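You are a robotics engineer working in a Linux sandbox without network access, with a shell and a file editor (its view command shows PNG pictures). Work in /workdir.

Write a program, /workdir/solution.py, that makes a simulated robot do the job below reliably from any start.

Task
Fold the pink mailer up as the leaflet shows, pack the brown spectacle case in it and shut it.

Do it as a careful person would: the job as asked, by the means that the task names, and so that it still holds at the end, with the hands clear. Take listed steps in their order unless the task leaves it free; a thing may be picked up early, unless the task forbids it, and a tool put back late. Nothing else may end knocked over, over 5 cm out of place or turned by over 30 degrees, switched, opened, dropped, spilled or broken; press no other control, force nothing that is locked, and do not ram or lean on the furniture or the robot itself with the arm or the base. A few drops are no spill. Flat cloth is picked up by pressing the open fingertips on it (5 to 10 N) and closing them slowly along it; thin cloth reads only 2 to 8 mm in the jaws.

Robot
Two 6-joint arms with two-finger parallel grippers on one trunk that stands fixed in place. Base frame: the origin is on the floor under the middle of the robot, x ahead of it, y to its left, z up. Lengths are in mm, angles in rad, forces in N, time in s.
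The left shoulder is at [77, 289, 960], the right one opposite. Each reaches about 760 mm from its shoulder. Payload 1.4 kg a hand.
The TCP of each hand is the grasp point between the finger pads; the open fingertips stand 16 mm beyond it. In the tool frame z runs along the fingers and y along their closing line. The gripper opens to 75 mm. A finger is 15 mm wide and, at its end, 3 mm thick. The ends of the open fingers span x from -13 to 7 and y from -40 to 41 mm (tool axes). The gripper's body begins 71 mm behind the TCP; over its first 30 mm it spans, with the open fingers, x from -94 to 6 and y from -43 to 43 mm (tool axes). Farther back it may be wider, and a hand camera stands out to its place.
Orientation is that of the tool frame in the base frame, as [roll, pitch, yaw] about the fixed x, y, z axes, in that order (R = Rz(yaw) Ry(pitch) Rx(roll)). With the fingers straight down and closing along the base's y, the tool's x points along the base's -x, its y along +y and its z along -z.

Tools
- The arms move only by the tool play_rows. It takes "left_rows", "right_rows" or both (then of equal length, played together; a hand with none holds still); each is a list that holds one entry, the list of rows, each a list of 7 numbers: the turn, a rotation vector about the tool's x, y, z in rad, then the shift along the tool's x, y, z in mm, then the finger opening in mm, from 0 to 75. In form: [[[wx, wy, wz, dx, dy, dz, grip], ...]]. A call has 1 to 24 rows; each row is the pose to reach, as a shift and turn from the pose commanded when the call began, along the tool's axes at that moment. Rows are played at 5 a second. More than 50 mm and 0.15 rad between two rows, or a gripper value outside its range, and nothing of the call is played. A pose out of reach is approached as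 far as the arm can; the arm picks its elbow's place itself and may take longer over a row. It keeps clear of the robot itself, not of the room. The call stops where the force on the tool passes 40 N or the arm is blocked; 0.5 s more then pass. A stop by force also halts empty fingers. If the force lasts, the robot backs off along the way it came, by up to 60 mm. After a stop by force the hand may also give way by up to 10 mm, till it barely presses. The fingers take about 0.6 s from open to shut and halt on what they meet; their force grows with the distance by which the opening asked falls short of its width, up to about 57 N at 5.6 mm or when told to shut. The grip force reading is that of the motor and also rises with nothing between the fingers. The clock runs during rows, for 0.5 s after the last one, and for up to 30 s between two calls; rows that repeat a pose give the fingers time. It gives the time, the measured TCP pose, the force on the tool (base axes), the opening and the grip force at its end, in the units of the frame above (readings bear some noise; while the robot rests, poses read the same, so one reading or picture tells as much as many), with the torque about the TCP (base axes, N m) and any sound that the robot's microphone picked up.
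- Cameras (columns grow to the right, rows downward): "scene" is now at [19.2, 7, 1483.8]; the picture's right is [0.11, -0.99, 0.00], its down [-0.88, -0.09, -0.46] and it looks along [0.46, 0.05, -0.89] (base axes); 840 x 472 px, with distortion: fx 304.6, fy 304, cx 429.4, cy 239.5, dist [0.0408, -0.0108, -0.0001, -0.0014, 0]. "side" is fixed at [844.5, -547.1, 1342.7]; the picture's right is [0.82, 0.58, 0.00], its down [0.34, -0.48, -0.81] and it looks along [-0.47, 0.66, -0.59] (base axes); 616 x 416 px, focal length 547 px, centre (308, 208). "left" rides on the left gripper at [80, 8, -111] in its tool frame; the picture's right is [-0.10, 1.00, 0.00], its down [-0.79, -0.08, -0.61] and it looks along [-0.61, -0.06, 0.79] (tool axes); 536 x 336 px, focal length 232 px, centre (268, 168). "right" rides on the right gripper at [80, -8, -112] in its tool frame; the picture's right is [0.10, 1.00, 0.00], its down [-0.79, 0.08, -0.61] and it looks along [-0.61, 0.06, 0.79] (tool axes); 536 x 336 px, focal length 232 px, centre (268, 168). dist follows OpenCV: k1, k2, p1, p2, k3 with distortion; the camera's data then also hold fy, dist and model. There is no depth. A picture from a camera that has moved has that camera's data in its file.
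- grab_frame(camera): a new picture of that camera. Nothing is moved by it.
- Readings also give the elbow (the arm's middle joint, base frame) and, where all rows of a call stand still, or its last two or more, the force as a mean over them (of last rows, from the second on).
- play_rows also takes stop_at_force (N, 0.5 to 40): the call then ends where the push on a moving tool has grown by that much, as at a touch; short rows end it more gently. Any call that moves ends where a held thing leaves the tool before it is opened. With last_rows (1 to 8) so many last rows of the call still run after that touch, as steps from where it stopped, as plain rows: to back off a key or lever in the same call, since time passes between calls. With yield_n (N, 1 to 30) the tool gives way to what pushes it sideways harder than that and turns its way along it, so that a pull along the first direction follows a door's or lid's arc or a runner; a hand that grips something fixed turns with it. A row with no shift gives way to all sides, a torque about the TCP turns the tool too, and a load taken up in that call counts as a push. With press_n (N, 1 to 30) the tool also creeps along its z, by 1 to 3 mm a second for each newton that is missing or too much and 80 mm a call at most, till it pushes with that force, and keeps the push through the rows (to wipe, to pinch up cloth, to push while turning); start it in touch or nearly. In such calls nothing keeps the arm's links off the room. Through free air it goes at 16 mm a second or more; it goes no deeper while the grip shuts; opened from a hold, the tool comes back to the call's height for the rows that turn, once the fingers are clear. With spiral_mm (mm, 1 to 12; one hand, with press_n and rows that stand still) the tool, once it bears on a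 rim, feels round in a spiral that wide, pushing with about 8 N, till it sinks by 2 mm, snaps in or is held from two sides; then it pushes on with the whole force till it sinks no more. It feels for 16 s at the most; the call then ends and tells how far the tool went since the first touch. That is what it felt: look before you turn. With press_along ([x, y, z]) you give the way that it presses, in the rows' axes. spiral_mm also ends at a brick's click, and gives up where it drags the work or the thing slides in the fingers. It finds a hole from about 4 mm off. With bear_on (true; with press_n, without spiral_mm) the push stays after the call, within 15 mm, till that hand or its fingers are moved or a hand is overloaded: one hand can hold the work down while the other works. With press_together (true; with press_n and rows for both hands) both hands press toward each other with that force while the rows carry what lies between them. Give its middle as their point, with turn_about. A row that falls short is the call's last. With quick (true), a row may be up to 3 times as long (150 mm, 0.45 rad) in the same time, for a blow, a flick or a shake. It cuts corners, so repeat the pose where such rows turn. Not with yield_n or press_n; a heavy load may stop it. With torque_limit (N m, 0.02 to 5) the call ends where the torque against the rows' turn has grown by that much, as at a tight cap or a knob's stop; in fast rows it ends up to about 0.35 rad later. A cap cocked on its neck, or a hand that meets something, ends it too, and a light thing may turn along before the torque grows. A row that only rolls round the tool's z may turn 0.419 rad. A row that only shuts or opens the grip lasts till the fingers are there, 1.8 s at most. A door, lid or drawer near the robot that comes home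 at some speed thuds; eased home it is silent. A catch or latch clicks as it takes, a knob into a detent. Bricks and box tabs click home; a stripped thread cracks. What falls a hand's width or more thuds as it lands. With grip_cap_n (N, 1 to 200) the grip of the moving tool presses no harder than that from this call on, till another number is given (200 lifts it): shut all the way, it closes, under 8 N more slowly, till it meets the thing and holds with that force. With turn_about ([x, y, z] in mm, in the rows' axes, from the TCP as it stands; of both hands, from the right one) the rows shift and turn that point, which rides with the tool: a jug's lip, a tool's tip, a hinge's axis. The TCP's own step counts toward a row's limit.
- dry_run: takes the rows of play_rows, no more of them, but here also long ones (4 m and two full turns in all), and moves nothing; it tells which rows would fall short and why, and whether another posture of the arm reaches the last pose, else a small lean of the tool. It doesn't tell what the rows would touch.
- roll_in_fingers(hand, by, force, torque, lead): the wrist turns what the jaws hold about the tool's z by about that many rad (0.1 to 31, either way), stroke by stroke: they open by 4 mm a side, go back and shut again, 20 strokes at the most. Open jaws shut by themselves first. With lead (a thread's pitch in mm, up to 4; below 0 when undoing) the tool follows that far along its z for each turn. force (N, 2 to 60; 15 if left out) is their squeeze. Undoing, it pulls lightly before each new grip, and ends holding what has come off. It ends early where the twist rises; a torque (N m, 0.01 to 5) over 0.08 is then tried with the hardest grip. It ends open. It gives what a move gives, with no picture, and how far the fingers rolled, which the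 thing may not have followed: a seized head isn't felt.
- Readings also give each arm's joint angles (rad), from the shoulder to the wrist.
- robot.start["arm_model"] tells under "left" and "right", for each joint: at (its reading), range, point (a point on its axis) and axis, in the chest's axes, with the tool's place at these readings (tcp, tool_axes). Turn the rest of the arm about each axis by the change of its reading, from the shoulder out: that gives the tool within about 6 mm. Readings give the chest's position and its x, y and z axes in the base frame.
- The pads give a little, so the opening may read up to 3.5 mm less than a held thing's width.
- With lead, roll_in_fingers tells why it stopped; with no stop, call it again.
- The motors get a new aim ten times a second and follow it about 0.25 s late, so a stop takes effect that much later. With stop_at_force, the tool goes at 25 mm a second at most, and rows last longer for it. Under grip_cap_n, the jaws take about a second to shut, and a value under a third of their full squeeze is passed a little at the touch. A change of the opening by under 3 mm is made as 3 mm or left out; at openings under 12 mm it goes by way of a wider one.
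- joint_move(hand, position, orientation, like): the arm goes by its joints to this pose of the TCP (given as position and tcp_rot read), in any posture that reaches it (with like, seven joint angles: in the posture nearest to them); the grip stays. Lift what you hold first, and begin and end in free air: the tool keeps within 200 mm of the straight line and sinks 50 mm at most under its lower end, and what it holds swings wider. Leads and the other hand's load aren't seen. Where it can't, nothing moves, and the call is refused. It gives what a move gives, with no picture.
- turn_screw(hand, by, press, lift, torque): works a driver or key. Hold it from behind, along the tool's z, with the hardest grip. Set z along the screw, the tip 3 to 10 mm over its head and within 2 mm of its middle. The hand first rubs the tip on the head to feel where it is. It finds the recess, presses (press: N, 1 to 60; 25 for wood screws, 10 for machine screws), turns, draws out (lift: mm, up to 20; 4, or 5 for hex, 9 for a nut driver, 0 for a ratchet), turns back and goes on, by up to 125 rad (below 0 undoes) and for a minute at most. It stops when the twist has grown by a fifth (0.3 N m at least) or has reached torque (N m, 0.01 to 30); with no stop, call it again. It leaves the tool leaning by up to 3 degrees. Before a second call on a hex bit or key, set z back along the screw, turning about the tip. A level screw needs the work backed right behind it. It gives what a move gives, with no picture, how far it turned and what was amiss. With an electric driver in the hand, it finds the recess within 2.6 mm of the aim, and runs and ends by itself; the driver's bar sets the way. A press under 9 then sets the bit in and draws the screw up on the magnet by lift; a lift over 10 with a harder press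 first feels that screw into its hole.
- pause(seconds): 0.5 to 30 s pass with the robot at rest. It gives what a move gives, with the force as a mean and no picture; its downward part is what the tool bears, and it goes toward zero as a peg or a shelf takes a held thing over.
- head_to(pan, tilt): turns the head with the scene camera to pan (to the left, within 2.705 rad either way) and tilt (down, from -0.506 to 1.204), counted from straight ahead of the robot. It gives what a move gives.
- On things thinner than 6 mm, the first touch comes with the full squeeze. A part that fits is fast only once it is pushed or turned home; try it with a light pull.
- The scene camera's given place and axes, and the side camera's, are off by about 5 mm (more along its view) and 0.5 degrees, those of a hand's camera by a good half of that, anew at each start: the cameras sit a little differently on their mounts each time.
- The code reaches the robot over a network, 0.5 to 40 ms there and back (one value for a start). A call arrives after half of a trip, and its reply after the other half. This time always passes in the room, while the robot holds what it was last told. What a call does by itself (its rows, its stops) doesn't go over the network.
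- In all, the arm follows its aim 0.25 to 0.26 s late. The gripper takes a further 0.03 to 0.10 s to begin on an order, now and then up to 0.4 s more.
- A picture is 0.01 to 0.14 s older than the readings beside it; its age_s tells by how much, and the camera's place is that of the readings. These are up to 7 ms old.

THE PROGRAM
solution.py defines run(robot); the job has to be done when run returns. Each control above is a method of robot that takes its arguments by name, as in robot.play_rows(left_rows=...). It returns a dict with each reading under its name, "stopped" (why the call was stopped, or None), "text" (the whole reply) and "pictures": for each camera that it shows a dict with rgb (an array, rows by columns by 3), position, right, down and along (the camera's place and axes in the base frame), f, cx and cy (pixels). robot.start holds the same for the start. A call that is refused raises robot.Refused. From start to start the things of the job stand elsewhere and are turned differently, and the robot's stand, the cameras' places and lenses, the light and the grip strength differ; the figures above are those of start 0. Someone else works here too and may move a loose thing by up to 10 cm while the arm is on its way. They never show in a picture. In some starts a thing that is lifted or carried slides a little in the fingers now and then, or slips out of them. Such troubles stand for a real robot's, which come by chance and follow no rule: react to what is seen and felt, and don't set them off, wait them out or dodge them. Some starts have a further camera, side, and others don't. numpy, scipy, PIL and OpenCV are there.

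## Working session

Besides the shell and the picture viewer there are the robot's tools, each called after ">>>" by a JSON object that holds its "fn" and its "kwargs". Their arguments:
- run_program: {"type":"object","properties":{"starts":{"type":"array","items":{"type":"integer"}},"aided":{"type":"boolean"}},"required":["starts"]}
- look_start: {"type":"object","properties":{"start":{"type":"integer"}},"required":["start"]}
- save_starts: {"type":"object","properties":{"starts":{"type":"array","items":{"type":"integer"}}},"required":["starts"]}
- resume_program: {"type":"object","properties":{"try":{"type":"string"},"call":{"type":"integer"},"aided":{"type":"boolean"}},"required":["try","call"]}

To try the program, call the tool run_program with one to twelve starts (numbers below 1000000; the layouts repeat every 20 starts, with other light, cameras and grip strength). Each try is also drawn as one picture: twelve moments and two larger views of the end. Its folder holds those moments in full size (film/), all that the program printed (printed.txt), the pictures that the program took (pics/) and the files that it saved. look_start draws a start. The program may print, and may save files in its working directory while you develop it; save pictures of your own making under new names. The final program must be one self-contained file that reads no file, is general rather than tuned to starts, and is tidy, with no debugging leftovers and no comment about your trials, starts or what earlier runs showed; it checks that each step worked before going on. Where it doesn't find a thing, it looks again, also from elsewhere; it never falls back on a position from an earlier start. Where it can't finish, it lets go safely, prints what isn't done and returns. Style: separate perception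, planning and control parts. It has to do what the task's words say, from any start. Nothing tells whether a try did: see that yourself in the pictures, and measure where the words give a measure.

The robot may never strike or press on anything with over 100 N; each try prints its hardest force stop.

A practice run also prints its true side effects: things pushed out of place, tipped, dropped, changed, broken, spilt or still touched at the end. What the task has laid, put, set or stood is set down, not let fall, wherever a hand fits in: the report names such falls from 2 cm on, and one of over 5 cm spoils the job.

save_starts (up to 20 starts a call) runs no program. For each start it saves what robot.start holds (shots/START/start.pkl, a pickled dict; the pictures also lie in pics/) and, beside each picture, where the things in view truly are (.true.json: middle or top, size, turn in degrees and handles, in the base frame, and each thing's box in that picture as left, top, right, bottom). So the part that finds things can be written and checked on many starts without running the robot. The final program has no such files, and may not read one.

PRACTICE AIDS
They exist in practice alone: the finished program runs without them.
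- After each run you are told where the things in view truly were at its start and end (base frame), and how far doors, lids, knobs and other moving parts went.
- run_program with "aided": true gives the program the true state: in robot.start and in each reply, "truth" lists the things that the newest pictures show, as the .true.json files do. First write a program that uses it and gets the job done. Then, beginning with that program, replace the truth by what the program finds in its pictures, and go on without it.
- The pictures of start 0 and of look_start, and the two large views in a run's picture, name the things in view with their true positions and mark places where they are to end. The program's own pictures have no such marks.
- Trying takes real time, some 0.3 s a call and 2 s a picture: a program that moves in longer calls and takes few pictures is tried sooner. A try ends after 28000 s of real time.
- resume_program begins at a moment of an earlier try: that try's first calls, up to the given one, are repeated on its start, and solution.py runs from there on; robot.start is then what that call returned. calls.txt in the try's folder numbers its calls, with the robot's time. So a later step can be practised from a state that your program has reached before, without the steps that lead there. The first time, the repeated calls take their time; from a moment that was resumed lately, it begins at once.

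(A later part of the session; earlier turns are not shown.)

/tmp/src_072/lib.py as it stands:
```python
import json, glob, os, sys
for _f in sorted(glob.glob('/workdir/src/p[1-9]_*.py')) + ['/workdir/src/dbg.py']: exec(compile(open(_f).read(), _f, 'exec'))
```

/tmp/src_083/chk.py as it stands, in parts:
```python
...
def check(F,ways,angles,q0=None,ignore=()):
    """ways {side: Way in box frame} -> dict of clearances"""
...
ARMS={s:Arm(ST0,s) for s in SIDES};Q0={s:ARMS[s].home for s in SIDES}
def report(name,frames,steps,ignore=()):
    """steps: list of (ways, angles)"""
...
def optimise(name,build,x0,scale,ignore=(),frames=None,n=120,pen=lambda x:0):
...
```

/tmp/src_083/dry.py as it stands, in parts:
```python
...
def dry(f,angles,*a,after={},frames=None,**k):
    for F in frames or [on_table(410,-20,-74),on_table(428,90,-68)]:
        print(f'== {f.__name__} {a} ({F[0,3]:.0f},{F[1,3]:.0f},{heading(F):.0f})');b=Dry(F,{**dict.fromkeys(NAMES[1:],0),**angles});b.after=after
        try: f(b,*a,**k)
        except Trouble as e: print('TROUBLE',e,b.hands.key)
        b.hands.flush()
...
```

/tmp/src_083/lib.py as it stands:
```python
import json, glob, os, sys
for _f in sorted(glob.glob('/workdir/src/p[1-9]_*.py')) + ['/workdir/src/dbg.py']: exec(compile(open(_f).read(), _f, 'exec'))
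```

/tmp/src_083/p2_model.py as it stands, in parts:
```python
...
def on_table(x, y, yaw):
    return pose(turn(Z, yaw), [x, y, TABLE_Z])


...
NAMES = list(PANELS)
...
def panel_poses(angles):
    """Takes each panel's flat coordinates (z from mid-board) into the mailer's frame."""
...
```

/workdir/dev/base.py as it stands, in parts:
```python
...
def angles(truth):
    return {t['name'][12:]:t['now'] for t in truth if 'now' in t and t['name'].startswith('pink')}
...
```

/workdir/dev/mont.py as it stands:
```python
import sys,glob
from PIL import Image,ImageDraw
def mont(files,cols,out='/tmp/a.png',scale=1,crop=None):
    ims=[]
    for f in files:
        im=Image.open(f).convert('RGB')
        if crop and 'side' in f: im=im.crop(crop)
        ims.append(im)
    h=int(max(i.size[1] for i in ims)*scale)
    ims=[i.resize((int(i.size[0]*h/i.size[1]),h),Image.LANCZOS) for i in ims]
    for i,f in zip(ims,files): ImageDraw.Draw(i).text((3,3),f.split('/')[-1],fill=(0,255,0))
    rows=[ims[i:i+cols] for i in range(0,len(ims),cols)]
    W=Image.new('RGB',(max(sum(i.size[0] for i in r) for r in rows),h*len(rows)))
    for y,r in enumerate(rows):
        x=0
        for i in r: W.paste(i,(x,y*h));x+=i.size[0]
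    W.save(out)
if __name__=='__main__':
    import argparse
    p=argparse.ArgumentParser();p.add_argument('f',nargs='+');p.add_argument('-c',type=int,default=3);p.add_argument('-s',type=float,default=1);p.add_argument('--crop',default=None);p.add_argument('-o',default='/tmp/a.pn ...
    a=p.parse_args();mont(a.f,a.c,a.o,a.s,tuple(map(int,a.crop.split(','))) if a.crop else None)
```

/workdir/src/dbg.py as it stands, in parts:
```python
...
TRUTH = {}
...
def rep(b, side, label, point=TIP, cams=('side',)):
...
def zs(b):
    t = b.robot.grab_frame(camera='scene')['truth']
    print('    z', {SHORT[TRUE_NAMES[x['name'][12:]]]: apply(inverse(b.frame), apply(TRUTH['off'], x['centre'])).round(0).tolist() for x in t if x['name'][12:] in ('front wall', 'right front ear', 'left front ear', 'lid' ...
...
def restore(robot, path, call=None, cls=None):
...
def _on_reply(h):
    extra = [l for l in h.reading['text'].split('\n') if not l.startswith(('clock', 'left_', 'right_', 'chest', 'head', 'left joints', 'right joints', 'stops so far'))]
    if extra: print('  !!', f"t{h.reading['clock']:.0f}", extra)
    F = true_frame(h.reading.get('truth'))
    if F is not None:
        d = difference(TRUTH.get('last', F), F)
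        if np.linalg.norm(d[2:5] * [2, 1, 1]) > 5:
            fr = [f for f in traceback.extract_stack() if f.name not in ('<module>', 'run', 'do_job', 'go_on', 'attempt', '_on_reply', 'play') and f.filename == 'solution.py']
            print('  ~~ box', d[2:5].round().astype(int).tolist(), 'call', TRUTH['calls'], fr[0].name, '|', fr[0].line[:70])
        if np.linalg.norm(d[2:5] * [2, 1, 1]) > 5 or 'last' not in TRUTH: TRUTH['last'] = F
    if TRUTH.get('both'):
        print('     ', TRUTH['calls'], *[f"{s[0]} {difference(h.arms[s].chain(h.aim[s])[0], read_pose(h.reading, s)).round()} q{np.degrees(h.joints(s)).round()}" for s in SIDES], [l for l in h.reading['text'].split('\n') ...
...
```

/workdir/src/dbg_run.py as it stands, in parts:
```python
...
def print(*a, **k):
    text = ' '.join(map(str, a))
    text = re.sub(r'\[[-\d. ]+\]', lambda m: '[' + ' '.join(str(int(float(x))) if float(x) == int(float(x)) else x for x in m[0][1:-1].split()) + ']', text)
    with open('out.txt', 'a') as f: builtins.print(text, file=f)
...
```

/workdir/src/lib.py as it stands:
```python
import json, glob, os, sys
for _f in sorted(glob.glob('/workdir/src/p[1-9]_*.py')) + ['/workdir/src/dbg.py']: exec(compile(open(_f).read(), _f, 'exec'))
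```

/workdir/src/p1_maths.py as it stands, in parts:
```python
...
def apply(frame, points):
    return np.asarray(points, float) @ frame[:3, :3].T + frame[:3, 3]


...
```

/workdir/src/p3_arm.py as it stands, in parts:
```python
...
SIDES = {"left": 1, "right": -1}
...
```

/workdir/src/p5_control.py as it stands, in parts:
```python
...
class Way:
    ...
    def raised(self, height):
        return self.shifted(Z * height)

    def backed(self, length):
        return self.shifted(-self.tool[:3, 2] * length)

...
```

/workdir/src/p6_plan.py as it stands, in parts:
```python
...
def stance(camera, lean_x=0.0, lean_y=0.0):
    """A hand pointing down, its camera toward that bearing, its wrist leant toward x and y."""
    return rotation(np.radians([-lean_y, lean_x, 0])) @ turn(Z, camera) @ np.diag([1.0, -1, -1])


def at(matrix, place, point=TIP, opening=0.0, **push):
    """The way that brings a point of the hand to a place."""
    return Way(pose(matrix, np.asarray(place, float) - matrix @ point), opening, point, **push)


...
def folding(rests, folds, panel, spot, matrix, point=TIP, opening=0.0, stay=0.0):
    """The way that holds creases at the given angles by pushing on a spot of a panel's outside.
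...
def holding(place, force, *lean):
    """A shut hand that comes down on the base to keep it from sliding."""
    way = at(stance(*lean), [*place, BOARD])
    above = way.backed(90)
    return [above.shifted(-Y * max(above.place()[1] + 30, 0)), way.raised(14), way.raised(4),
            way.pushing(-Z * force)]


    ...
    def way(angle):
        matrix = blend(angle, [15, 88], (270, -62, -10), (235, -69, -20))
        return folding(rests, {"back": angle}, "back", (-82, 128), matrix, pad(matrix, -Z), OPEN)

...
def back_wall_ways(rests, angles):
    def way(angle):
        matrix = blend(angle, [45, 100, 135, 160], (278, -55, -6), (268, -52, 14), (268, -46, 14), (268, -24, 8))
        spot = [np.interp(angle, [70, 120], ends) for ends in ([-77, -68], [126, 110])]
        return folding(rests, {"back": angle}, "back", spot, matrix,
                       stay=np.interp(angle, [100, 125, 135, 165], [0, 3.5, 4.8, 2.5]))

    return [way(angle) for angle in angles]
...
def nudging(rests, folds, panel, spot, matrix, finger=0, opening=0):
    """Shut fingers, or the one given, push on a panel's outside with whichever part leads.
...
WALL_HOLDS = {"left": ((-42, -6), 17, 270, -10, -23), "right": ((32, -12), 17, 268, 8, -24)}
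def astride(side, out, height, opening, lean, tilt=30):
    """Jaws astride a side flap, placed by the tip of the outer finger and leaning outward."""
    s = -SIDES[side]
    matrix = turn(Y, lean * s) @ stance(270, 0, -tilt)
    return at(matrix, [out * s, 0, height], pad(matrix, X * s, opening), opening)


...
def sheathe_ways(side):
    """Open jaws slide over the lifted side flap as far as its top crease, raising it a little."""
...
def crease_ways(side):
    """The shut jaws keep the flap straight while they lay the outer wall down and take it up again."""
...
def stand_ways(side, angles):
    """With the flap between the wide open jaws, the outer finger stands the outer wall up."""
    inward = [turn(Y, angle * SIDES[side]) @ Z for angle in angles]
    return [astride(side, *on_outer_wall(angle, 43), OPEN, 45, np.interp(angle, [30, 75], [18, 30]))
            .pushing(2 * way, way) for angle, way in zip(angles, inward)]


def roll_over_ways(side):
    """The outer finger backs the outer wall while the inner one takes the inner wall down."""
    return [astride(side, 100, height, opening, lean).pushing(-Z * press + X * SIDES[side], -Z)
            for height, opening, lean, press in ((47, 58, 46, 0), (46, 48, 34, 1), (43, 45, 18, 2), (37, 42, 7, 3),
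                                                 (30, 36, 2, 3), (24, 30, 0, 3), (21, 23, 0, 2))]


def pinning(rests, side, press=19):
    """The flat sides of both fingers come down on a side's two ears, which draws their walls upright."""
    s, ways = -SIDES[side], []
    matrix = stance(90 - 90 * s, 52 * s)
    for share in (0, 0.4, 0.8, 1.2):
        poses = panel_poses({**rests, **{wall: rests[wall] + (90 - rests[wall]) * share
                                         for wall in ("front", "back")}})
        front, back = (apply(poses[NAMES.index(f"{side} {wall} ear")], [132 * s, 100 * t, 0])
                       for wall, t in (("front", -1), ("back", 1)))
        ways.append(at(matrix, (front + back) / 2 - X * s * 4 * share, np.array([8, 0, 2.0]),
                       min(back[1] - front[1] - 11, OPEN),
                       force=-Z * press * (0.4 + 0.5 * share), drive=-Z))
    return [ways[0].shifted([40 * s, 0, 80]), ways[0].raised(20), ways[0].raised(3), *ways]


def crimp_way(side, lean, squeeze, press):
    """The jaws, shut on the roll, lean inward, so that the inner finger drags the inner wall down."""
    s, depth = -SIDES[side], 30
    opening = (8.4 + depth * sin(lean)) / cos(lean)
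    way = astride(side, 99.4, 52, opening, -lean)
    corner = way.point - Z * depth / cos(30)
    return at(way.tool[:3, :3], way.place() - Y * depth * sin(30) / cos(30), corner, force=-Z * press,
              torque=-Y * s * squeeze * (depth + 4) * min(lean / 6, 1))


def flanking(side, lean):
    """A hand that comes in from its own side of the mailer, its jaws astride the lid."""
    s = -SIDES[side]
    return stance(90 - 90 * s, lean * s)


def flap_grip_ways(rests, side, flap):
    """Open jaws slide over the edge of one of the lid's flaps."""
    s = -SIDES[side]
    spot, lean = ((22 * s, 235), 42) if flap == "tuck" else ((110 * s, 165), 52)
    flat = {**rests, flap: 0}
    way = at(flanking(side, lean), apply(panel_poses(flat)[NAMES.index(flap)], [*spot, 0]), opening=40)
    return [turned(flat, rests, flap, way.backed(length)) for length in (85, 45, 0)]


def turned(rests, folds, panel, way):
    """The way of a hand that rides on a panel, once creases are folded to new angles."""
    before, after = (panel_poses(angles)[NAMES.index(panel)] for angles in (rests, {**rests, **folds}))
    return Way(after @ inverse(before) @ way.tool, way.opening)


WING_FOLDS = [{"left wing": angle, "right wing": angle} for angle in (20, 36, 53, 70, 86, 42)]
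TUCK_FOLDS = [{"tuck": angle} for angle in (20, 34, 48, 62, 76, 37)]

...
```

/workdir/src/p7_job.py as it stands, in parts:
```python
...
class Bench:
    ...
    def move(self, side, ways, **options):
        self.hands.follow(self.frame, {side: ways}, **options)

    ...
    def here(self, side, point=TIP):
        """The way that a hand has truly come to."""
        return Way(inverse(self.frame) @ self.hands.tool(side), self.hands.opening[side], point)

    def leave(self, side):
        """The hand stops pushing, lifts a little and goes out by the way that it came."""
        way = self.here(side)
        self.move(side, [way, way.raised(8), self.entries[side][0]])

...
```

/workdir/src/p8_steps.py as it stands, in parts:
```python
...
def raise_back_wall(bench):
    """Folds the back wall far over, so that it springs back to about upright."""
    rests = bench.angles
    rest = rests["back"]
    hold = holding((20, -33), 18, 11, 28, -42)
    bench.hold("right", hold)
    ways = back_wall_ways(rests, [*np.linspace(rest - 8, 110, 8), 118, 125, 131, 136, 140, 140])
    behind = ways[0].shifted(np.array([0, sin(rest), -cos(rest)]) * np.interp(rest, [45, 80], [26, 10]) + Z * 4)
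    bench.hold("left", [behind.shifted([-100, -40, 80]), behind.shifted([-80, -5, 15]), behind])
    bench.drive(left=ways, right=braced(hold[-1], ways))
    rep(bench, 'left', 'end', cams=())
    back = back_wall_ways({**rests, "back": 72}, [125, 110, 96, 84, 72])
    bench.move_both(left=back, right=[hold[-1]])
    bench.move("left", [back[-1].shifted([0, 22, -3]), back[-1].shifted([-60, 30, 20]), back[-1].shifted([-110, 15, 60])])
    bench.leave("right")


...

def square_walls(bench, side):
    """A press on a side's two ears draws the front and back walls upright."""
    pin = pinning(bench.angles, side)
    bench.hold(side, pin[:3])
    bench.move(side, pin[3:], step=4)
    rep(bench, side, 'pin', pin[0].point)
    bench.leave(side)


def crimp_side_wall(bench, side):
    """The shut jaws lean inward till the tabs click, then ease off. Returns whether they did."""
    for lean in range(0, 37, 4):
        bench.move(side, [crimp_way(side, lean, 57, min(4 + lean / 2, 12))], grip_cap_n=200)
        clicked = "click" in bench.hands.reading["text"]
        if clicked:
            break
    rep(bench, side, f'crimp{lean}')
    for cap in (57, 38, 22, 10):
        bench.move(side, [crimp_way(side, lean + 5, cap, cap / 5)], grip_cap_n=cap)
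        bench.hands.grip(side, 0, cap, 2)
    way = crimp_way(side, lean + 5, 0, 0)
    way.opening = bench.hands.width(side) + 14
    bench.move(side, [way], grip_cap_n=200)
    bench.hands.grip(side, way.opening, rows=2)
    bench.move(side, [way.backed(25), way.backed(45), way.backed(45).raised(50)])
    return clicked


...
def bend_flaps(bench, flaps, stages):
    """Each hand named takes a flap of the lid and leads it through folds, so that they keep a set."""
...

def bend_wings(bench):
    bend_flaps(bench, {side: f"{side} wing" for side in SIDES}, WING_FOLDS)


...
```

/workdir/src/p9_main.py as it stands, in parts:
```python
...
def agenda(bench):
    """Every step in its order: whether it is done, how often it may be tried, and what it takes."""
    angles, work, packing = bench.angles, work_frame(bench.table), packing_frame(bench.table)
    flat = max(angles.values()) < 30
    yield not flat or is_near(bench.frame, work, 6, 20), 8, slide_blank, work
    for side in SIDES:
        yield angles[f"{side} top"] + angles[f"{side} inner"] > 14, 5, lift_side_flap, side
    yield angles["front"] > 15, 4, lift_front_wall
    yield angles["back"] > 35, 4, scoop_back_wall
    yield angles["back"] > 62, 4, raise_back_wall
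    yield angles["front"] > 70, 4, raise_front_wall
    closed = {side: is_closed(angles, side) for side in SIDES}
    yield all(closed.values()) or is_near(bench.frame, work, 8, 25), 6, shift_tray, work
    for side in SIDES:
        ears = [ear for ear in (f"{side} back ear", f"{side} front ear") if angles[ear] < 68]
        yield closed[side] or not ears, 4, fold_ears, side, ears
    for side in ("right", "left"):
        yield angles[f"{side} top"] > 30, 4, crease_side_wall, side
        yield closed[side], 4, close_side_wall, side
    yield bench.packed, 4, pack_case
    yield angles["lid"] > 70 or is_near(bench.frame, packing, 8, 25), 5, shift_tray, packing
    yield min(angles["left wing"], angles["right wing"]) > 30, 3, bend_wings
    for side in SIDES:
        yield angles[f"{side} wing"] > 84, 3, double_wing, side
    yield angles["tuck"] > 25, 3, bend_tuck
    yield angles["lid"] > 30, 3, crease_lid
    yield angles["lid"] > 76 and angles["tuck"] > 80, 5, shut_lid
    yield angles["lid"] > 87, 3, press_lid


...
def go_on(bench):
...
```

```bash
cd /workdir/src; cat > /tmp/h2.py <<'E'
exec(open('/workdir/src/chk.py').read())
FR=[on_table(415,-20,-73),on_table(428,90,-68)]
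R={'front':76,'back':66,'left inner':20,'right outer':26,'right top':50,'right inner':8,**{f'{s} {w} ear':83 for s in SIDES for w in('front','back')}}
hold=holding(*WALL_HOLDS['right'])[-1]
def build(wall,t):
    def f(x):
        M=stance(*x[:3])
        return [({'right':hold,'left':nudging(R,{wall:a},wall,(x[3],t*x[4]),M)},{**R,wall:a}) for a in (R[wall]-12,92)]
    return f
pen=lambda x:max(0,np.hypot(x[1],x[2])-55)*3+max(0,-78-x[3])*2+max(0,x[4]-98)*3+max(0,88-x[4])*2
for x0 in ([268,-52,14,-70,96],[200,-45,20,-70,96]):optimise('back',build('back',1),x0,[20,8,8,10,4],('back',),FR,100,pen)
for x0 in ([200,-30,-25,-60,-96][:4]+[96],[280,-30,-25,-60,96]):optimise('front',build('front',-1),x0,[20,8,8,10,4],('front',),FR,100,pen)
E
python3 /tmp/h2.py
```

```text
== back [297, -47, 19, -77, 95] -31
  (415,-20,-73) lleaf=5@0 ltab=-11@0 l:lid=1@0 l:left back ear=-1@0 l:left wing=-9@0 r:lid=-1@1 r:right wing=0@1
  (428,90,-68) ltab=-11@0 l:lid=1@0 l:left back ear=-1@0 l:left wing=-9@0 r:lid=-1@1 r:right wing=0@1
== back [271, -44, 29, -67, 91] -29
  (415,-20,-73) llim=20@0 lleaf=-6@0 ltab=-8@0 l:lid=-5@0 l:left back ear=4@0 l:left wing=-8@0 r:lid=-1@1 r:right wing=0@1
  (428,90,-68) llim=9@0 lleaf=18@0 ltab=-8@0 l:lid=-5@0 l:left back ear=4@0 l:left wing=-8@0 r:lid=-1@1 r:right wing=0@1
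== front [185, -30, -22, -65, 92] 5
  (415,-20,-73) arms=15@1
  (428,90,-68) llim=17@0 lbeam=25@0 arms=17@0
== front [294, -7, -8, -55, 98] 9
  (415,-20,-73) lbeam=15@0 arms=22@1
  (428,90,-68) arms=22@1
```

```bash
cd /workdir/src; python3 - <<'E'
p=open('p6_plan.py').read()
p=p.replace('''        return folding(rests, {"back": angle}, "back", spot, matrix,
                       stay=np.interp(angle, [100, 125, 135, 165], [0, 3.5, 4.8, 2.5]))
''','''        return folding(rests, {"back": angle}, "back", spot, matrix)
''')
old=p[p.index('def pinning('):p.index('def crimp_way')]
p=p.replace(old,'')
p=p.replace('''TUCK_FOLDS =''','''BACK_FOLDS = [{"back": back, "lid": lid} for back, lid in ((78, 4), (90, 10), (92, 12), (80, 0))]
TUCK_FOLDS =''')
open('p6_plan.py','w').write(p)
p=open('p8_steps.py').read()
p=p.replace("118, 125, 131, 136, 140, 140]","119, 128, 136, 143, 149, 152, 152]")
p=p.replace('''{**rests, "back": 72}, [125, 110, 96, 84, 72]''','''{**rests, "back": 78}, [132, 117, 102, 89, 78]''')
old=p[p.index('def square_walls'):p.index('def crimp_side_wall')]
p=p.replace(old,'')
p=p.replace('''def bend_wings(''','''def square_back_wall(bench):
    """Draws the back wall upright by the lid, so that its ears stand low enough for the rolls."""
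    bend_flaps(bench, {"left": "left wing"}, BACK_FOLDS)


def bend_wings(''')
open('p8_steps.py','w').write(p)
p=open('p7_job.py').read()
p=p.replace("[way, way.raised(8), self.entries[side][0]]","[way, way.raised(28), self.entries[side][0].raised(10)]")
open('p7_job.py','w').write(p)
p=open('p9_main.py').read()
p=p.replace('''if angles[ear] < 68]''','''if angles[ear] < (55 if begun else 68)]''')
p=p.replace('''    yield all(closed.values()) or is_near''','''    begun = angles["right top"] > 30
    yield all(closed.values()) or is_near''')
p=p.replace('''        yield closed[side], 4, close_side_wall, side
''','''        yield closed["right"] or angles["back"] > 74, 4, square_back_wall
        yield closed["right"] or angles["front"] > 83, 6, shift_tray, work
        yield closed[side], 4, close_side_wall, side
''')
open('p9_main.py','w').write(p)
p=open('dbg.py').read()
p=p.replace("('<module>', 'run', 'do_job'","('<module>', 'run', 'main', 'do_job'")
open('dbg.py','w').write(p)
E
cat > /tmp/g2.py <<'E'
exec(open('/workdir/src/dry.py').read())
R={'front':76,'back':66,'left inner':20,'right outer':26,'right top':50,'right inner':8,**{f'{s} {w} ear':83 for s in SIDES for w in('front','back')}}
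dry(square_back_wall,R,after={'back':78})
E
python3 /tmp/g2.py; cat lib.py
cat > x_b.py <<'E'
def main(robot):
    b = restore(robot, '/workdir/runs/084_start1/s06.pkl')
    TRUTH['verbose'] = 1
    go_on(b)
E
./mk x_b.py
```

```text
== square_back_wall () (410,-20,-74)
  bend_flaps:269 n21 rlim=4@1 llim=10@12
  bend_flaps:270 n9 l:LW=2@9
  bend_flaps:271 n3 l:LW=-6@1
  bend_flaps:275 n12 l:LW=2@1
  bend_flaps:277 n9 l:LW=3@3
== square_back_wall () (428,90,-68)
  bend_flaps:269 n23 rlim=10@13 llim=11@14
  bend_flaps:270 n9 l:LW=2@9
  bend_flaps:271 n3 l:LW=-6@1
  bend_flaps:275 n12 l:LW=2@1
  bend_flaps:277 n9 l:LW=3@3
import json, glob, os, sys
for _f in sorted(glob.glob('/workdir/src/p[1-9]_*.py')) + ['/workdir/src/dbg.py']: exec(compile(open(_f).read(), _f, 'exec'))
```

>>> {"fn": "resume_program", "kwargs": {"try": "084_start1", "call": 164, "aided": true}}

```text
start 1: the program ran to its end; ended at 740 s after 314 calls; force stops 0; side effects: none; picture: runs/087_start1/film.png
truly, at the start (base frame, mm): pink mailer middle [473.0, 84.0, 741.0], turned -68.0 degrees; brown spectacle case middle [722.0, -31.0, 756.0], turned -129.0 degrees; pink mailer inside top [477.0, 85.0, 743.0], turned -68.0 degrees; pink mailer left front ear middle [354.0, 165.0, 741.0], turned to -0.0 degrees (shut 90.0, open 0.0); pink mailer left outer wall middle [428.0, 199.0, 741.0], turned to -0.0 degrees (shut 90.0, open 0.0); pink mailer left wall top middle [417.0, 226.0, 741.0], turned to 0.0 degrees (shut 90.0, open 0.0); pink mailer left inner wall middle [407.0, 252.0, 741.0], turned to 0.0 degrees (shut 90.0, open 0.0); pink mailer front wall middle [397.0, 54.0, 741.0], turned to 0.0 degrees (shut 90.0, open 0.0); pink mailer left back ear middle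 [505.0, 225.0, 741.0], turned to 0.0 degrees (shut 90.0, open 0.0); pink mailer right front ear middle [442.0, -57.0, 741.0], turned to -0.0 degrees (shut 90.0, open 0.0); pink mailer back wall middle [550.0, 114.0, 741.0], turned to -0.0 degrees (shut 90.0, open 0.0); pink mailer left lid wing middle [587.0, 242.0, 741.0], turned to 0.0 degrees (shut 90.0, open 0.0); pink mailer right outer wall middle [519.0, -31.0, 741.0], turned to -0.0 degrees (shut 90.0, open 0.0); pink mailer right wall top middle [529.0, -58.0, 741.0], turned to 0.0 degrees (shut 90.0, open 0.0); pink mailer right inner wall middle [540.0, -85.0, 741.0], turned to 0.0 degrees (shut 90.0, open 0.0); pink mailer lid middle [624.0, 144.0, 741.0], turned to -0.0 degrees (shut 90.0, open 0.0)
truly, at the end (base frame, mm): pink mailer middle [431.0, 83.0, 741.0], turned -66.0 degrees; brown spectacle case middle [616.0, -179.0, 756.0], turned -168.0 degrees; pink mailer inside top [435.0, 84.0, 743.0], turned -66.0 degrees; pink mailer left lid wing middle [435.0, 200.0, 848.0], turned to -2.0 degrees (shut 90.0, open 0.0); pink mailer right lid wing middle [520.0, 7.0, 848.0], turned to 1.1 degrees (shut 90.0, open 0.0); pink mailer tuck flap middle [467.0, 98.0, 923.0], turned to 1.3 degrees (shut 90.0, open 0.0); pink mailer right wall top middle [469.0, -4.0, 793.0], turned to 84.3 degrees (shut 90.0, open 0.0); pink mailer right outer wall middle [471.0, -7.0, 767.0], turned to 89.5 degrees (shut 90.0, open 0.0); pink mailer right inner wall middle [468.0, -1.0, 768.0], turned to 94.9 degrees (shut 90.0, open 0.0); pink mailer left front ear middle [363.0, 157.0, 766.0], turned to 89.9 degrees (shut 90.0, open 0.0); pink mailer lid middle [477.0, 103.0, 847.0], turned to 10.8 degrees (shut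 90.0, open 0.0); pink mailer left inner wall middle [359.0, 247.0, 752.0], turned to 20.5 degrees (shut 90.0, open 0.0); pink mailer left back ear middle [422.0, 186.0, 767.0], turned to 81.7 degrees (shut 90.0, open 0.0); pink mailer left wall top middle [369.0, 223.0, 742.0], turned to 0.7 degrees (shut 90.0, open 0.0); pink mailer left outer wall middle [381.0, 196.0, 742.0], turned to 0.7 degrees (shut 90.0, open 0.0); pink mailer front wall middle [379.0, 60.0, 767.0], turned to 89.2 degrees (shut 90.0, open 0.0)
truly, parts that move: pink mailer left front ear turns from 90 (shut) to 0 (open) degrees: -0 at the start, -73.5 to 172 on the way, 89.9 at the end; pink mailer left outer wall turns from 90 (shut) to 0 (open) degrees: -0 at the start, -0 to 2.5 on the way, 0.7 at the end; pink mailer left wall top turns from 90 (shut) to 0 (open) degrees: 0 at the start, 0 to 1.1 on the way, 0.7 at the end; pink mailer left inner wall turns from 90 (shut) to 0 (open) degrees: 0 at the start, 0 to 21 on the way, 20.5 at the end; pink mailer front wall turns from 90 (shut) to 0 (open) degrees: 0 at the start, 0 to 159.5 on the way, 89.2 at the end; pink mailer left back ear turns from 90 (shut) to 0 (open) degrees: 0 at the start, -23.3 to 158.1 on the way, 81.7 at the end; pink mailer right front ear turns from 90 (shut) to 0 (open) degrees: -0 at the start, -73.5 to 160.2 on the way, 89.5 at the end; pink mailer back wall turns from 90 (shut) to 0 (open) degrees: -0 at the start, -0 to 144.9 on the way, 87.5 at the end
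```

```bash
/workdir/brief 087; sed -n '/raise_back_wall 1/,/^LOOK/p' /workdir/runs/087_start1/out.txt | tail -12
```

```text
=== /workdir/runs/087_start1
    ~~ box [-2, 2, 3] call 170 raise_back_wall | bench.hold("left", [behind.shifted([-100, -40, 80]), behind.shifted([-
    ~~ box [1, 42, -61] call 188 raise_back_wall | bench.leave("right")
    ~~ box [6, -6, -13] call 189 look | self.withdraw(*SIDES)
7@194 raise_back_wall 1 393,22,-62 [4 35 -71] front=18 back=75 LI=21 LBE=-8 RI=20 RBE=-8 
8@224 raise_front_wall 1 394,21,-61 [1 1 0] front=87 LFE=-35 RFE=-35 
    ~~ box [-9, -39, 56] call 229 shift_tray | bench.move("left", [held], step=6)
9@236 shift_tray 1 423,83,-71 [-1 1 -3]  
10@274 fold_ears left 1 423,83,-70 [0 0 0] front=75 back=70 LFE=90 LBE=82 
11@312 fold_ears right 1 423,83,-70 [0 0 0] RFE=85 RBE=80 
12@346 crease_side_wall right 1 423,82,-70 [0 1 0] RI=5 RO=25 RT=51 
    ~~ box [4, 10, 24] call 350 square_back_wall | bend_flaps(bench, {"left": "left wing"}, BACK_FOLDS)
    ~~ box [2, -9, -5] call 353 square_back_wall | bend_flaps(bench, {"left": "left wing"}, BACK_FOLDS)
    ~~ box [-6, -1, 6] call 357 square_back_wall | bend_flaps(bench, {"left": "left wing"}, BACK_FOLDS)
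13@365 square_back_wall 1 446,88,-71 [0 2 25] back=83 RO=18 lid=12 
    ~~ box [0, -1, -21] call 370 shift_tray | bench.move("left", [held], step=6)
14@377 shift_tray 2 425,82,-70 [0 3 -1] front=86 back=80 
    !! t642 ['heard: click, click']
15@422 close_side_wall right 1 428,83,-69 [1 0 3] back=88 RO=89 RT=84 RI=95 RFE=90 RBE=90 
    !! t667 ['the right forearm leant on something, up to 14 N', 'stopped in row 13 (right hand): the arm was blocked (forearm on something outside); ']
    ~~ box [5, 3, 11] call 425 crease_side_wall | bench.hold(OTHER[side], holding(*WALL_HOLDS[OTHER[side]]))
    crease_side_wall: stopped in row 13 (right hand): the arm was blocked (forearm on something outside); 
16@433 crease_side_wall left 1 438,85,-65 [4 1 10]  
    !! t683 ['the right forearm leant on something, up to 14 N', 'stopped in row 13 (right hand): the arm was blocked (forearm on something outside); ']
    ~~ box [4, 2, 11] call 436 crease_side_wall | bench.hold(OTHER[side], holding(*WALL_HOLDS[OTHER[side]]))
    crease_side_wall: stopped in row 13 (right hand): the arm was blocked (forearm on something outside); 
17@444 crease_side_wall left 2 448,88,-61 [4 2 10]  
    ~~ box [-8, -8, -21] call 449 shift_tray | bench.move("left", [held], step=6)
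18@456 shift_tray 3 427,82,-70 [0 3 1]  
    !! t718 ['the right forearm leant on something, up to 14 N', 'stopped in row 13 (right hand): the arm was blocked (forearm on something outside); ']
    ~~ box [1, 2, 5] call 459 crease_side_wall | bench.hold(OTHER[side], holding(*WALL_HOLDS[OTHER[side]]))
    crease_side_wall: stopped in row 13 (right hand): the arm was blocked (forearm on something outside); 
19@467 crease_side_wall left 3 431,84,-68 [2 0 5]  
    !! t733 ['the right forearm leant on something, up to 14 N', 'stopped in row 13 (right hand): the arm was blocked (forearm on something outside); ']
    ~~ box [3, 2, 6] call 470 crease_side_wall | bench.hold(OTHER[side], holding(*WALL_HOLDS[OTHER[side]]))
    crease_side_wall: stopped in row 13 (right hand): the arm was blocked (forearm on something outside); 
20@478 crease_side_wall left 4 438,85,-65 [2 2 6]  
    TROUBLE crease_side_wall left doesn't succeed
  l [-69 38 58] err [1 -1 3] F5-3 box [-5 5 5] back=121
  l [-67 29 51] err [2 -2 2] F6-4 box [-5 5 5] back=131
  l [-67 25 47] err [1 0 3] F6-3 box [-5 5 5] LBE=-1 back=135
  l [-67 22 44] err [1 3 5] F7-2 box [-5 5 5] LBE=-6 back=138 lid=4
  l [-67 20 42] err [1 5 7] F7-0 box [-5 5 5] LBE=-11 back=140 lid=3
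  l [-63 22 37] err [5 10 7] F7+2 box [-5 5 5] LBE=-15 back=142 lid=0
  l [-63 21 34] err [5 11 7] F8+5 box [-5 5 5] LBE=-20 back=144 lid=-2
  l [-63 21 33] err [5 11 5] F8+7 box [-5 5 5] LBE=-23 back=145 lid=-4
end     l tip [-63 21 33] err [5 11 5] rot 2 f [0 7 10] w0/42N box [-5 5 5] LI=21 LBE=-23 front=18 LW=-2 back=145 lid=-4 RI=20
  ~~ box [1, 42, -61] call 188 raise_back_wall | bench.leave("right")
  ~~ box [6, -6, -13] call 189 look | self.withdraw(*SIDES)
LOOK7 call 194 t323 at 393,22,-62 moved [4 35 -71] vs [0 0 0] 0.82 front=18 back=75 LI=21 LBE=-8 LW=-2 RI=20 RBE=-8
```

```bash
cd /workdir/src; python3 - <<'E'
p=open('p6_plan.py').read()
p=p.replace('flat = {**rests, flap: 0}','flat = {**rests, flap: 0, "back": 90, "lid": 0}')
open('p6_plan.py','w').write(p)
E
python3 /tmp/g2.py; cat > /tmp/h3.py <<'E'
exec(open('/workdir/src/chk.py').read())
FR=[on_table(415,-20,-74),on_table(432,95,-66)]
R={'front':88,'back':88,'lid':8,'left inner':20,'right outer':90,'right top':85,'right inner':95,**{f'{s} {w} ear':86 for s in SIDES for w in('front','back')}}
L=[sheathe_ways('left')[-1],crease_ways('left')[3],crease_ways('left')[7],stand_ways('left',[89])[0],roll_over_ways('left')[-1],crimp_way('left',0,12,2)]
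def build(x):
    h=holding((x[0],x[1]),17,*x[2:])[-1]
    return [({'right':h,'left':l},R) for l in L]
ign=('left inner','left top','left outer','left front ear','left back ear','ltab','llim','lbeam','lleaf','l:front','l:back','l:lid','l:left wing','l:tuck')
report('old',FR,build([32,-12,268,8,-24]),ign)
pen=lambda x:max(0,np.hypot(x[3],x[4])-36)*1+max(0,abs(x[1])-30)
for x0 in ([32,-12,268,8,-24],[40,0,200,15,-10],[40,0,350,25,-10]):optimise('hold',build,x0,[12,8,25,8,8],ign,FR,70,pen)
E
python3 /tmp/h3.py
cat > x_b.py <<'E'
def main(robot):
    b = restore(robot, '/workdir/runs/084_start1/s06.pkl')
    def leave(side):
        way = b.here(side); rep(b, side, 'a'); zs(b)
        for w in [way, way.raised(12), way.raised(28), b.entries[side][0].raised(10)]:
            b.move(side, [w]); rep(b, side, 'b'); zs(b)
    b.leave = leave
    raise_back_wall(b)
E
./mk x_b.py
```

```text
== square_back_wall () (410,-20,-74)
  bend_flaps:269 n22 rlim=4@1 llim=7@12
  bend_flaps:271 n3 l:LW=-1@1
  bend_flaps:275 n12 l:LW=-4@1
  bend_flaps:277 n9 l:LW=-2@3
== square_back_wall () (428,90,-68)
  bend_flaps:269 n25 rlim=10@13 llim=0@25
  bend_flaps:270 n9 llim=0@1
  bend_flaps:271 n3 l:LW=-1@1
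  bend_flaps:275 n12 l:LW=-4@1
  bend_flaps:277 n9 l:LW=-2@3
== old
  (415,-20,-74) r:lid=-2@0 r:right top=5@0 r:right inner=5@0 r:right wing=0@0 llim=23@0 lbeam=21@0 ltab=24@1 arms=16@2 l:front=7@1 l:lid=-5@2 l:left wing=-3@4 l:tuck=-2@2
  (432,95,-66) r:lid=-2@0 r:right top=5@0 r:right inner=5@0 r:right wing=0@0 llim=14@3 lbeam=19@0 ltab=24@1 arms=13@2 l:front=7@1 l:lid=-5@2 l:left wing=-3@4 l:tuck=-2@2
== hold [28, -12, 268, 8, -28] -12
  (415,-20,-74) r:front=4@0 r:lid=5@0 r:right wing=6@0 llim=23@0 lbeam=21@0 ltab=24@1 arms=5@2 l:front=7@1 l:lid=-5@2 l:left wing=-3@4 l:tuck=-2@2
  (432,95,-66) r:front=4@0 r:lid=5@0 r:right wing=6@0 llim=14@3 lbeam=19@0 ltab=24@1 arms=4@2 l:front=7@1 l:lid=-5@2 l:left wing=-3@4 l:tuck=-2@2
== hold [19, -25, 209, -2, -11] -22
  (415,-20,-74) r:front=0@0 r:lid=4@0 r:right top=5@0 r:right inner=5@0 r:right wing=5@0 llim=23@0 lbeam=21@0 ltab=24@1 arms=-10@4 l:front=7@1 l:lid=-5@2 l:left wing=-3@4 l:tuck=-2@2
  (432,95,-66) r:front=0@0 r:lid=4@0 r:right top=5@0 r:right inner=5@0 r:right wing=5@0 llim=14@3 lbeam=19@0 ltab=24@1 arms=-10@4 l:front=7@1 l:lid=-5@2 l:left wing=-3@4 l:tuck=-2@2
== hold [33, 16, 359, 30, -16] -7
  (415,-20,-74) r:front=7@0 llim=23@0 lbeam=21@0 ltab=24@1 arms=5@1 l:front=7@1 l:lid=-5@2 l:left wing=-3@4 l:tuck=-2@2
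  (432,95,-66) r:front=7@0 llim=14@3 lbeam=19@0 ltab=24@1 arms=6@2 l:front=7@1 l:lid=-5@2 l:left wing=-3@4 l:tuck=-2@2
```

>>> {"fn": "resume_program", "kwargs": {"try": "084_start1", "call": 164, "aided": true}}

```text
start 1: the program ran to its end; ended at 319 s after 37 calls; force stops 0; side effects: none; picture: runs/088_start1/film.png
truly, at the start (base frame, mm): pink mailer middle [473.0, 84.0, 741.0], turned -68.0 degrees; brown spectacle case middle [722.0, -31.0, 756.0], turned -129.0 degrees; pink mailer inside top [477.0, 85.0, 743.0], turned -68.0 degrees; pink mailer left front ear middle [354.0, 165.0, 741.0], turned to -0.0 degrees (shut 90.0, open 0.0); pink mailer left outer wall middle [428.0, 199.0, 741.0], turned to -0.0 degrees (shut 90.0, open 0.0); pink mailer left wall top middle [417.0, 226.0, 741.0], turned to 0.0 degrees (shut 90.0, open 0.0); pink mailer left inner wall middle [407.0, 252.0, 741.0], turned to 0.0 degrees (shut 90.0, open 0.0); pink mailer front wall middle [397.0, 54.0, 741.0], turned to 0.0 degrees (shut 90.0, open 0.0); pink mailer left back ear middle [505.0, 225.0, 741.0], turned to 0.0 degrees (shut 90.0, open 0.0); pink mailer right front ear middle [442.0, -57.0, 741.0], turned to -0.0 degrees (shut 90.0, open 0.0); pink mailer back wall middle [550.0, 114.0, 741.0], turned to -0.0 degrees (shut 90.0, open 0.0); pink mailer left lid wing middle [587.0, 242.0, 741.0], turned to 0.0 degrees (shut 90.0, open 0.0); pink mailer right outer wall middle [519.0, -31.0, 741.0], turned to -0.0 degrees (shut 90.0, open 0.0); pink mailer right wall top middle [529.0, -58.0, 741.0], turned to 0.0 degrees (shut 90.0, open 0.0); pink mailer right inner wall middle [540.0, -85.0, 741.0], turned to 0.0 degrees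 (shut 90.0, open 0.0); pink mailer lid middle [624.0, 144.0, 741.0], turned to -0.0 degrees (shut 90.0, open 0.0)
truly, at the end (base frame, mm): pink mailer middle [439.0, 73.0, 741.0], turned -70.0 degrees; brown spectacle case middle [616.0, -179.0, 756.0], turned -168.0 degrees; pink mailer inside top [443.0, 75.0, 743.0], turned -70.0 degrees; pink mailer right front ear middle [404.0, -66.0, 749.0], turned to 0.1 degrees (shut 90.0, open 0.0); pink mailer front wall middle [363.0, 46.0, 749.0], turned to 18.2 degrees (shut 90.0, open 0.0); pink mailer left lid wing middle [473.0, 197.0, 848.0], turned to 0.1 degrees (shut 90.0, open 0.0); pink mailer right outer wall middle [481.0, -44.0, 742.0], turned to 0.0 degrees (shut 90.0, open 0.0); pink mailer left back ear middle [459.0, 207.0, 765.0], turned to -7.3 degrees (shut 90.0, open 0.0); pink mailer left inner wall middle [379.0, 242.0, 751.0], turned to 21.0 degrees (shut 90.0, open 0.0); pink mailer right wall top middle [490.0, -71.0, 742.0], turned to -0.1 degrees (shut 90.0, open 0.0); pink mailer left wall top middle [388.0, 217.0, 742.0], turned to 1.0 degrees (shut 90.0, open 0.0); pink mailer right inner wall middle [499.0, -96.0, 750.0], turned to 20.3 degrees (shut 90.0, open 0.0); pink mailer left outer wall middle [398.0, 190.0, 742.0], turned to 0.0 degrees (shut 90.0, open 0.0); pink mailer right lid wing middle [543.0, -2.0, 848.0], turned to 1.3 degrees (shut 90.0, open 0.0); pink mailer back wall middle [496.0, 94.0, 767.0], turned to 80.3 degrees (shut 90.0, open 0.0); pink mailer right back ear middle [539.0, -18.0, 765.0], turned to -7.3 degrees (shut 90.0, open 0.0)
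truly, parts that move: pink mailer left front ear turns from 90 (shut) to 0 (open) degrees: -0 at the start, -0 to 0.5 on the way, 0.5 at the end; pink mailer left outer wall turns from 90 (shut) to 0 (open) degrees: -0 at the start, -0 to 0.9 on the way, 0 at the end; pink mailer left wall top turns from 90 (shut) to 0 (open) degrees: 0 at the start, 0 to 1.1 on the way, 1 at the end; pink mailer left inner wall turns from 90 (shut) to 0 (open) degrees: 0 at the start, 0 to 21 on the way, 21 at the end; pink mailer front wall turns from 90 (shut) to 0 (open) degrees: 0 at the start, 0 to 18.2 on the way, 18.2 at the end; pink mailer left back ear turns from 90 (shut) to 0 (open) degrees: 0 at the start, -21.8 to 5 on the way, -7.3 at the end; pink mailer right front ear turns from 90 (shut) to 0 (open) degrees: -0 at the start, -0 to 0.1 on the way, 0.1 at the end; pink mailer back wall turns from 90 (shut) to 0 (open) degrees: -0 at the start, -0 to 144.4 on the way, 80.3 at the end
```

```bash
/workdir/last; cd /workdir; python3 dev/mont.py $(ls runs/088_start1/pics/*side.png | tail -5 | sed -n '1p;3p;4p;5p') -c 2 -s 1.6 --crop 130,60,450,300
```

```text
/workdir/runs/088_start1
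  ~~ box [-2, 2, 3] call 170 raise_back_wall | bench.hold("left", [behind.shifted([-100, -40, 80]), behind.shifted([-
end     l tip [-64 20 34] err [4 11 6] rot 2 f [2 7 10] w0/43N box [-4 5 4] LI=21 LBE=-22 front=18 back=144 lid=-3 RI=20
a       r tip [27 -36 -5] err [7 -3 -7] rot 2 f [2 -4 22] w0/46N box [-4 5 4] LBE=-7 back=81 lid=1 RBE=-7
    z {'front': [-1.0, -75.0, 9.0], 'RFE': [119.0, -83.0, 9.0], 'LFE': [-121.0, -66.0, 9.0], 'lid': [11.0, 77.0, 106.0]}
b       r tip [25 -31 2] err [-3 5 6] rot 2 f [2 -3 3] w0/45N box [-4 5 5] 
    z {'front': [-1.0, -75.0, 9.0], 'RFE': [119.0, -83.0, 9.0], 'LFE': [-120.0, -65.0, 9.0], 'lid': [11.0, 78.0, 106.0]}
  ~~ box [-1, 5, -5] call 193 raise_back_wall | bench.leave("right")
b       r tip [27 -38 3] err [0 -2 -4] rot 1 f [-1 2 -1] w0/45N box [-4 8 -2] 
    z {'front': [2.0, -82.0, 9.0], 'RFE': [121.0, -90.0, 9.0], 'LFE': [-117.0, -72.0, 9.0], 'lid': [14.0, 71.0, 106.0]}
b       r tip [27 -38 22] err [0 -1 -2] rot 0 f [0 1 -1] w0/44N box [-4 8 -2] 
    z {'front': [2.0, -82.0, 9.0], 'RFE': [121.0, -90.0, 9.0], 'lid': [14.0, 71.0, 106.0], 'LFE': [-117.0, -72.0, 9.0]}
b       r tip [59 -91 69] err [0 0 -1] rot 0 f [-1 0 -2] w0/45N box [-4 8 -2] 
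    z {'RFE': [121.0, -90.0, 9.0], 'front': [2.0, -82.0, 9.0]}
```

View /tmp/a.png

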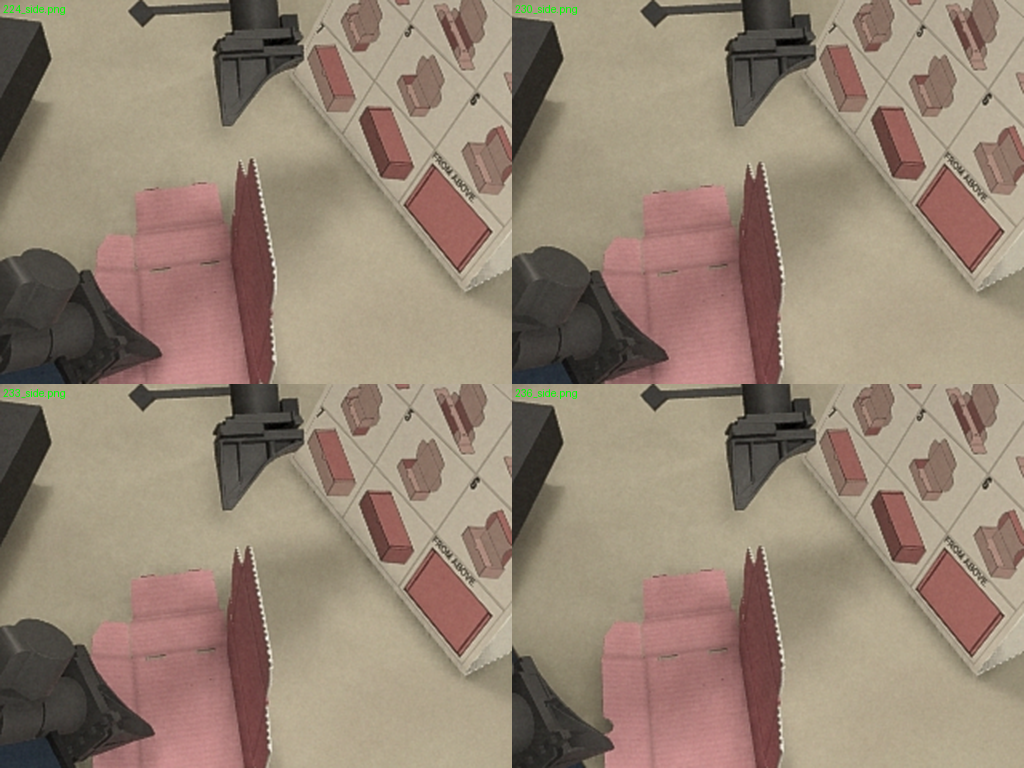

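```bash
cd /workdir/src; cat > /tmp/h4.py <<'E'
exec(open('/workdir/src/chk.py').read())
FR=[on_table(415,-20,-74),on_table(432,95,-66)]
R={'front':76,'back':68,'left inner':20,'right outer':26,'right top':50,'right inner':8,**{f'{s} {w} ear':83 for s in SIDES for w in('front','back')}}
for lean in (30,40,52,62):
    flat={**R,'back':90}
    w=turned(flat,R,'left wing',at(flanking('left',lean),apply(panel_poses(flat)[NAMES.index('left wing')],[-110,165,0]),opening=40))
    report(f'{lean}',FR,[({'left':w.backed(k)},R) for k in (85,0)],('left wing',))
print(np.degrees(check(FR[1],{'left':w},R)[1]['left']).round(),np.degrees(ARMS['left'].limits).round())
exec(open('/tmp/h3.py').read().split("report('old'")[0].split('\n',1)[1])
_m=margin
def margin(frames,steps,ignore,cap=22):
    v=[]
    for F in frames:
        q=None
        for ways,angles in steps:
            o,qq=check(F,ways,angles,q,ignore);q={**Q0,**(q or {}),**qq}
            v+=[x*(3 if ':' in k else 2 if 'tab' in k else 1) for k,x in o.items() if not any(k.endswith(i) for i in ignore)]
    v=np.minimum(np.array(v),cap+20);return -6*np.log(np.exp(-np.maximum(v,-60)/6).sum())
pen=lambda x:max(0,np.hypot(x[3],x[4])-40)*1+max(0,abs(x[1])-30)+max(0,x[0]-62)
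for x0 in ([42,10,360,32,-10],[50,0,320,25,-15],[45,0,380,30,0]):optimise('hold',build,x0,[8,8,15,6,6],ign,FR,90,pen)
E
python3 /tmp/h4.py
```

```text
== 30
  (415,-20,-74) llim=-104@0 l:tuck=7@1
  (432,95,-66) llim=-70@0 l:tuck=7@1
== 40
  (415,-20,-74) llim=5@0
  (432,95,-66) llim=-7@0
== 52
  (415,-20,-74) llim=19@0
  (432,95,-66) llim=6@0
== 62
  (415,-20,-74) llim=21@0
  (432,95,-66) llim=10@0
[-11.  40.  94.  43.  26. -63.] [[-145.  -85.    5.  -85.    5. -115.]
 [ 170.  115.  172.   85.  175.  115.]]
== hold [27, 8, 365, 30, -13] -8
  (415,-20,-74) r:front=5@0 llim=23@0 lbeam=21@0 ltab=24@1 arms=3@1 l:front=7@1 l:lid=-5@2 l:left wing=-3@4 l:tuck=-2@2
  (432,95,-66) r:front=5@0 llim=14@3 lbeam=19@0 ltab=24@1 arms=4@1 l:front=7@1 l:lid=-5@2 l:left wing=-3@4 l:tuck=-2@2
== hold [50, -6, 344, 17, -16] -7
  (415,-20,-74) r:front=5@0 llim=23@0 lbeam=21@0 ltab=24@1 arms=4@1 l:front=7@1 l:lid=-5@2 l:left wing=-3@4 l:tuck=-2@2
  (432,95,-66) r:front=5@0 llim=14@3 lbeam=19@0 ltab=24@1 arms=4@1 l:front=7@1 l:lid=-5@2 l:left wing=-3@4 l:tuck=-2@2
== hold [28, -4, 376, 28, -6] -13
  (415,-20,-74) r:front=3@0 r:tuck=5@0 llim=23@0 lbeam=21@0 ltab=24@1 arms=-1@1 l:front=7@1 l:lid=-5@2 l:left wing=-3@4 l:tuck=-2@2
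  (432,95,-66) r:front=3@0 r:tuck=6@0 llim=14@3 lbeam=19@0 ltab=24@1 arms=-1@1 l:front=7@1 l:lid=-5@2 l:left wing=-3@4 l:tuck=-2@2
```

```bash
cd /workdir/src; cat > /tmp/h5.py <<'E'
exec(open('/tmp/h3.py').read().split("report('old'")[0])
def show(name,h):
    report(name,FR,[({'right':h,'left':l},R) for l in L],ign)
for lean,tilt in ((0,30),(0,40)):show(f'roll {lean} {tilt}',astride('right',99.4,28,8,lean,tilt))
for x,lean in ((45,35),(45,45),(30,45)):show(f'front {x} {lean}',at(flanking('right',lean),[x,-56.5,32],opening=3))
for x in ([55,-5,300,22,-22],[60,-10,290,15,-25],[60,-5,270,12,-28]):show(f'base {x}',holding((x[0],x[1]),17,*x[2:])[-1])
E
python3 /tmp/h5.py | sed 's/ l[a-z: ]*=-\?[0-9]*@[0-9]//g'
```

```text
== roll 0 30
  (415,-20,-74) r:lid=-4@0 r:tuck=4@0 r:right outer=-0@0 r:right top=-2@0 r:right inner=-2@0 r:right front ear=-1@0 r:right back ear=-1@0 r:right wing=-4@0
  (432,95,-66) r:lid=-4@0 r:tuck=4@0 r:right outer=-0@0 r:right top=-2@0 r:right inner=-2@0 r:right front ear=-1@0 r:right back ear=-1@0 r:right wing=-4@0
== roll 0 40
  (415,-20,-74) r:right outer=-0@0 r:right top=-2@0 r:right inner=-2@0 r:right front ear=-1@0 r:right back ear=-1@0
  (432,95,-66) r:right outer=-0@0 r:right top=-2@0 r:right inner=-2@0 r:right front ear=-1@0 r:right back ear=-1@0
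== front 45 35
  (415,-20,-74) r:front=-2@0 arms=1@2
  (432,95,-66) r:front=-2@0 arms=1@2
== front 45 45
  (415,-20,-74) r:front=-2@0 arms=24@1
  (432,95,-66) r:front=-2@0
== front 30 45
  (415,-20,-74) r:front=-2@0 arms=12@2
  (432,95,-66) r:front=-2@0 arms=13@2
== base [55, -5, 300, 22, -22]
  (415,-20,-74) r:front=8@0 r:lid=-12@0 r:right outer=-4@0 r:right top=-7@0 r:right inner=-7@0 r:right front ear=-1@0 r:right wing=-7@0
  (432,95,-66) r:front=8@0 r:lid=-12@0 r:right outer=-4@0 r:right top=-7@0 r:right inner=-7@0 r:right front ear=-1@0 r:right wing=-7@0
== base [60, -10, 290, 15, -25]
  (415,-20,-74) r:front=7@0 r:lid=-6@0 r:right outer=-2@0 r:right top=-7@0 r:right inner=-7@0 r:right front ear=-2@0 r:right wing=-7@0
  (432,95,-66) r:front=7@0 r:lid=-6@0 r:right outer=-2@0 r:right top=-7@0 r:right inner=-7@0 r:right front ear=-2@0 r:right wing=-7@0
== base [60, -5, 270, 12, -28]
  (415,-20,-74) r:lid=-1@0 r:right outer=-2@0 r:right top=-7@0 r:right inner=-7@0 r:right front ear=-1@0 r:right wing=-2@0
  (432,95,-66) r:lid=-1@0 r:right outer=-2@0 r:right top=-7@0 r:right inner=-7@0 r:right front ear=-1@0 r:right wing=-2@0
```

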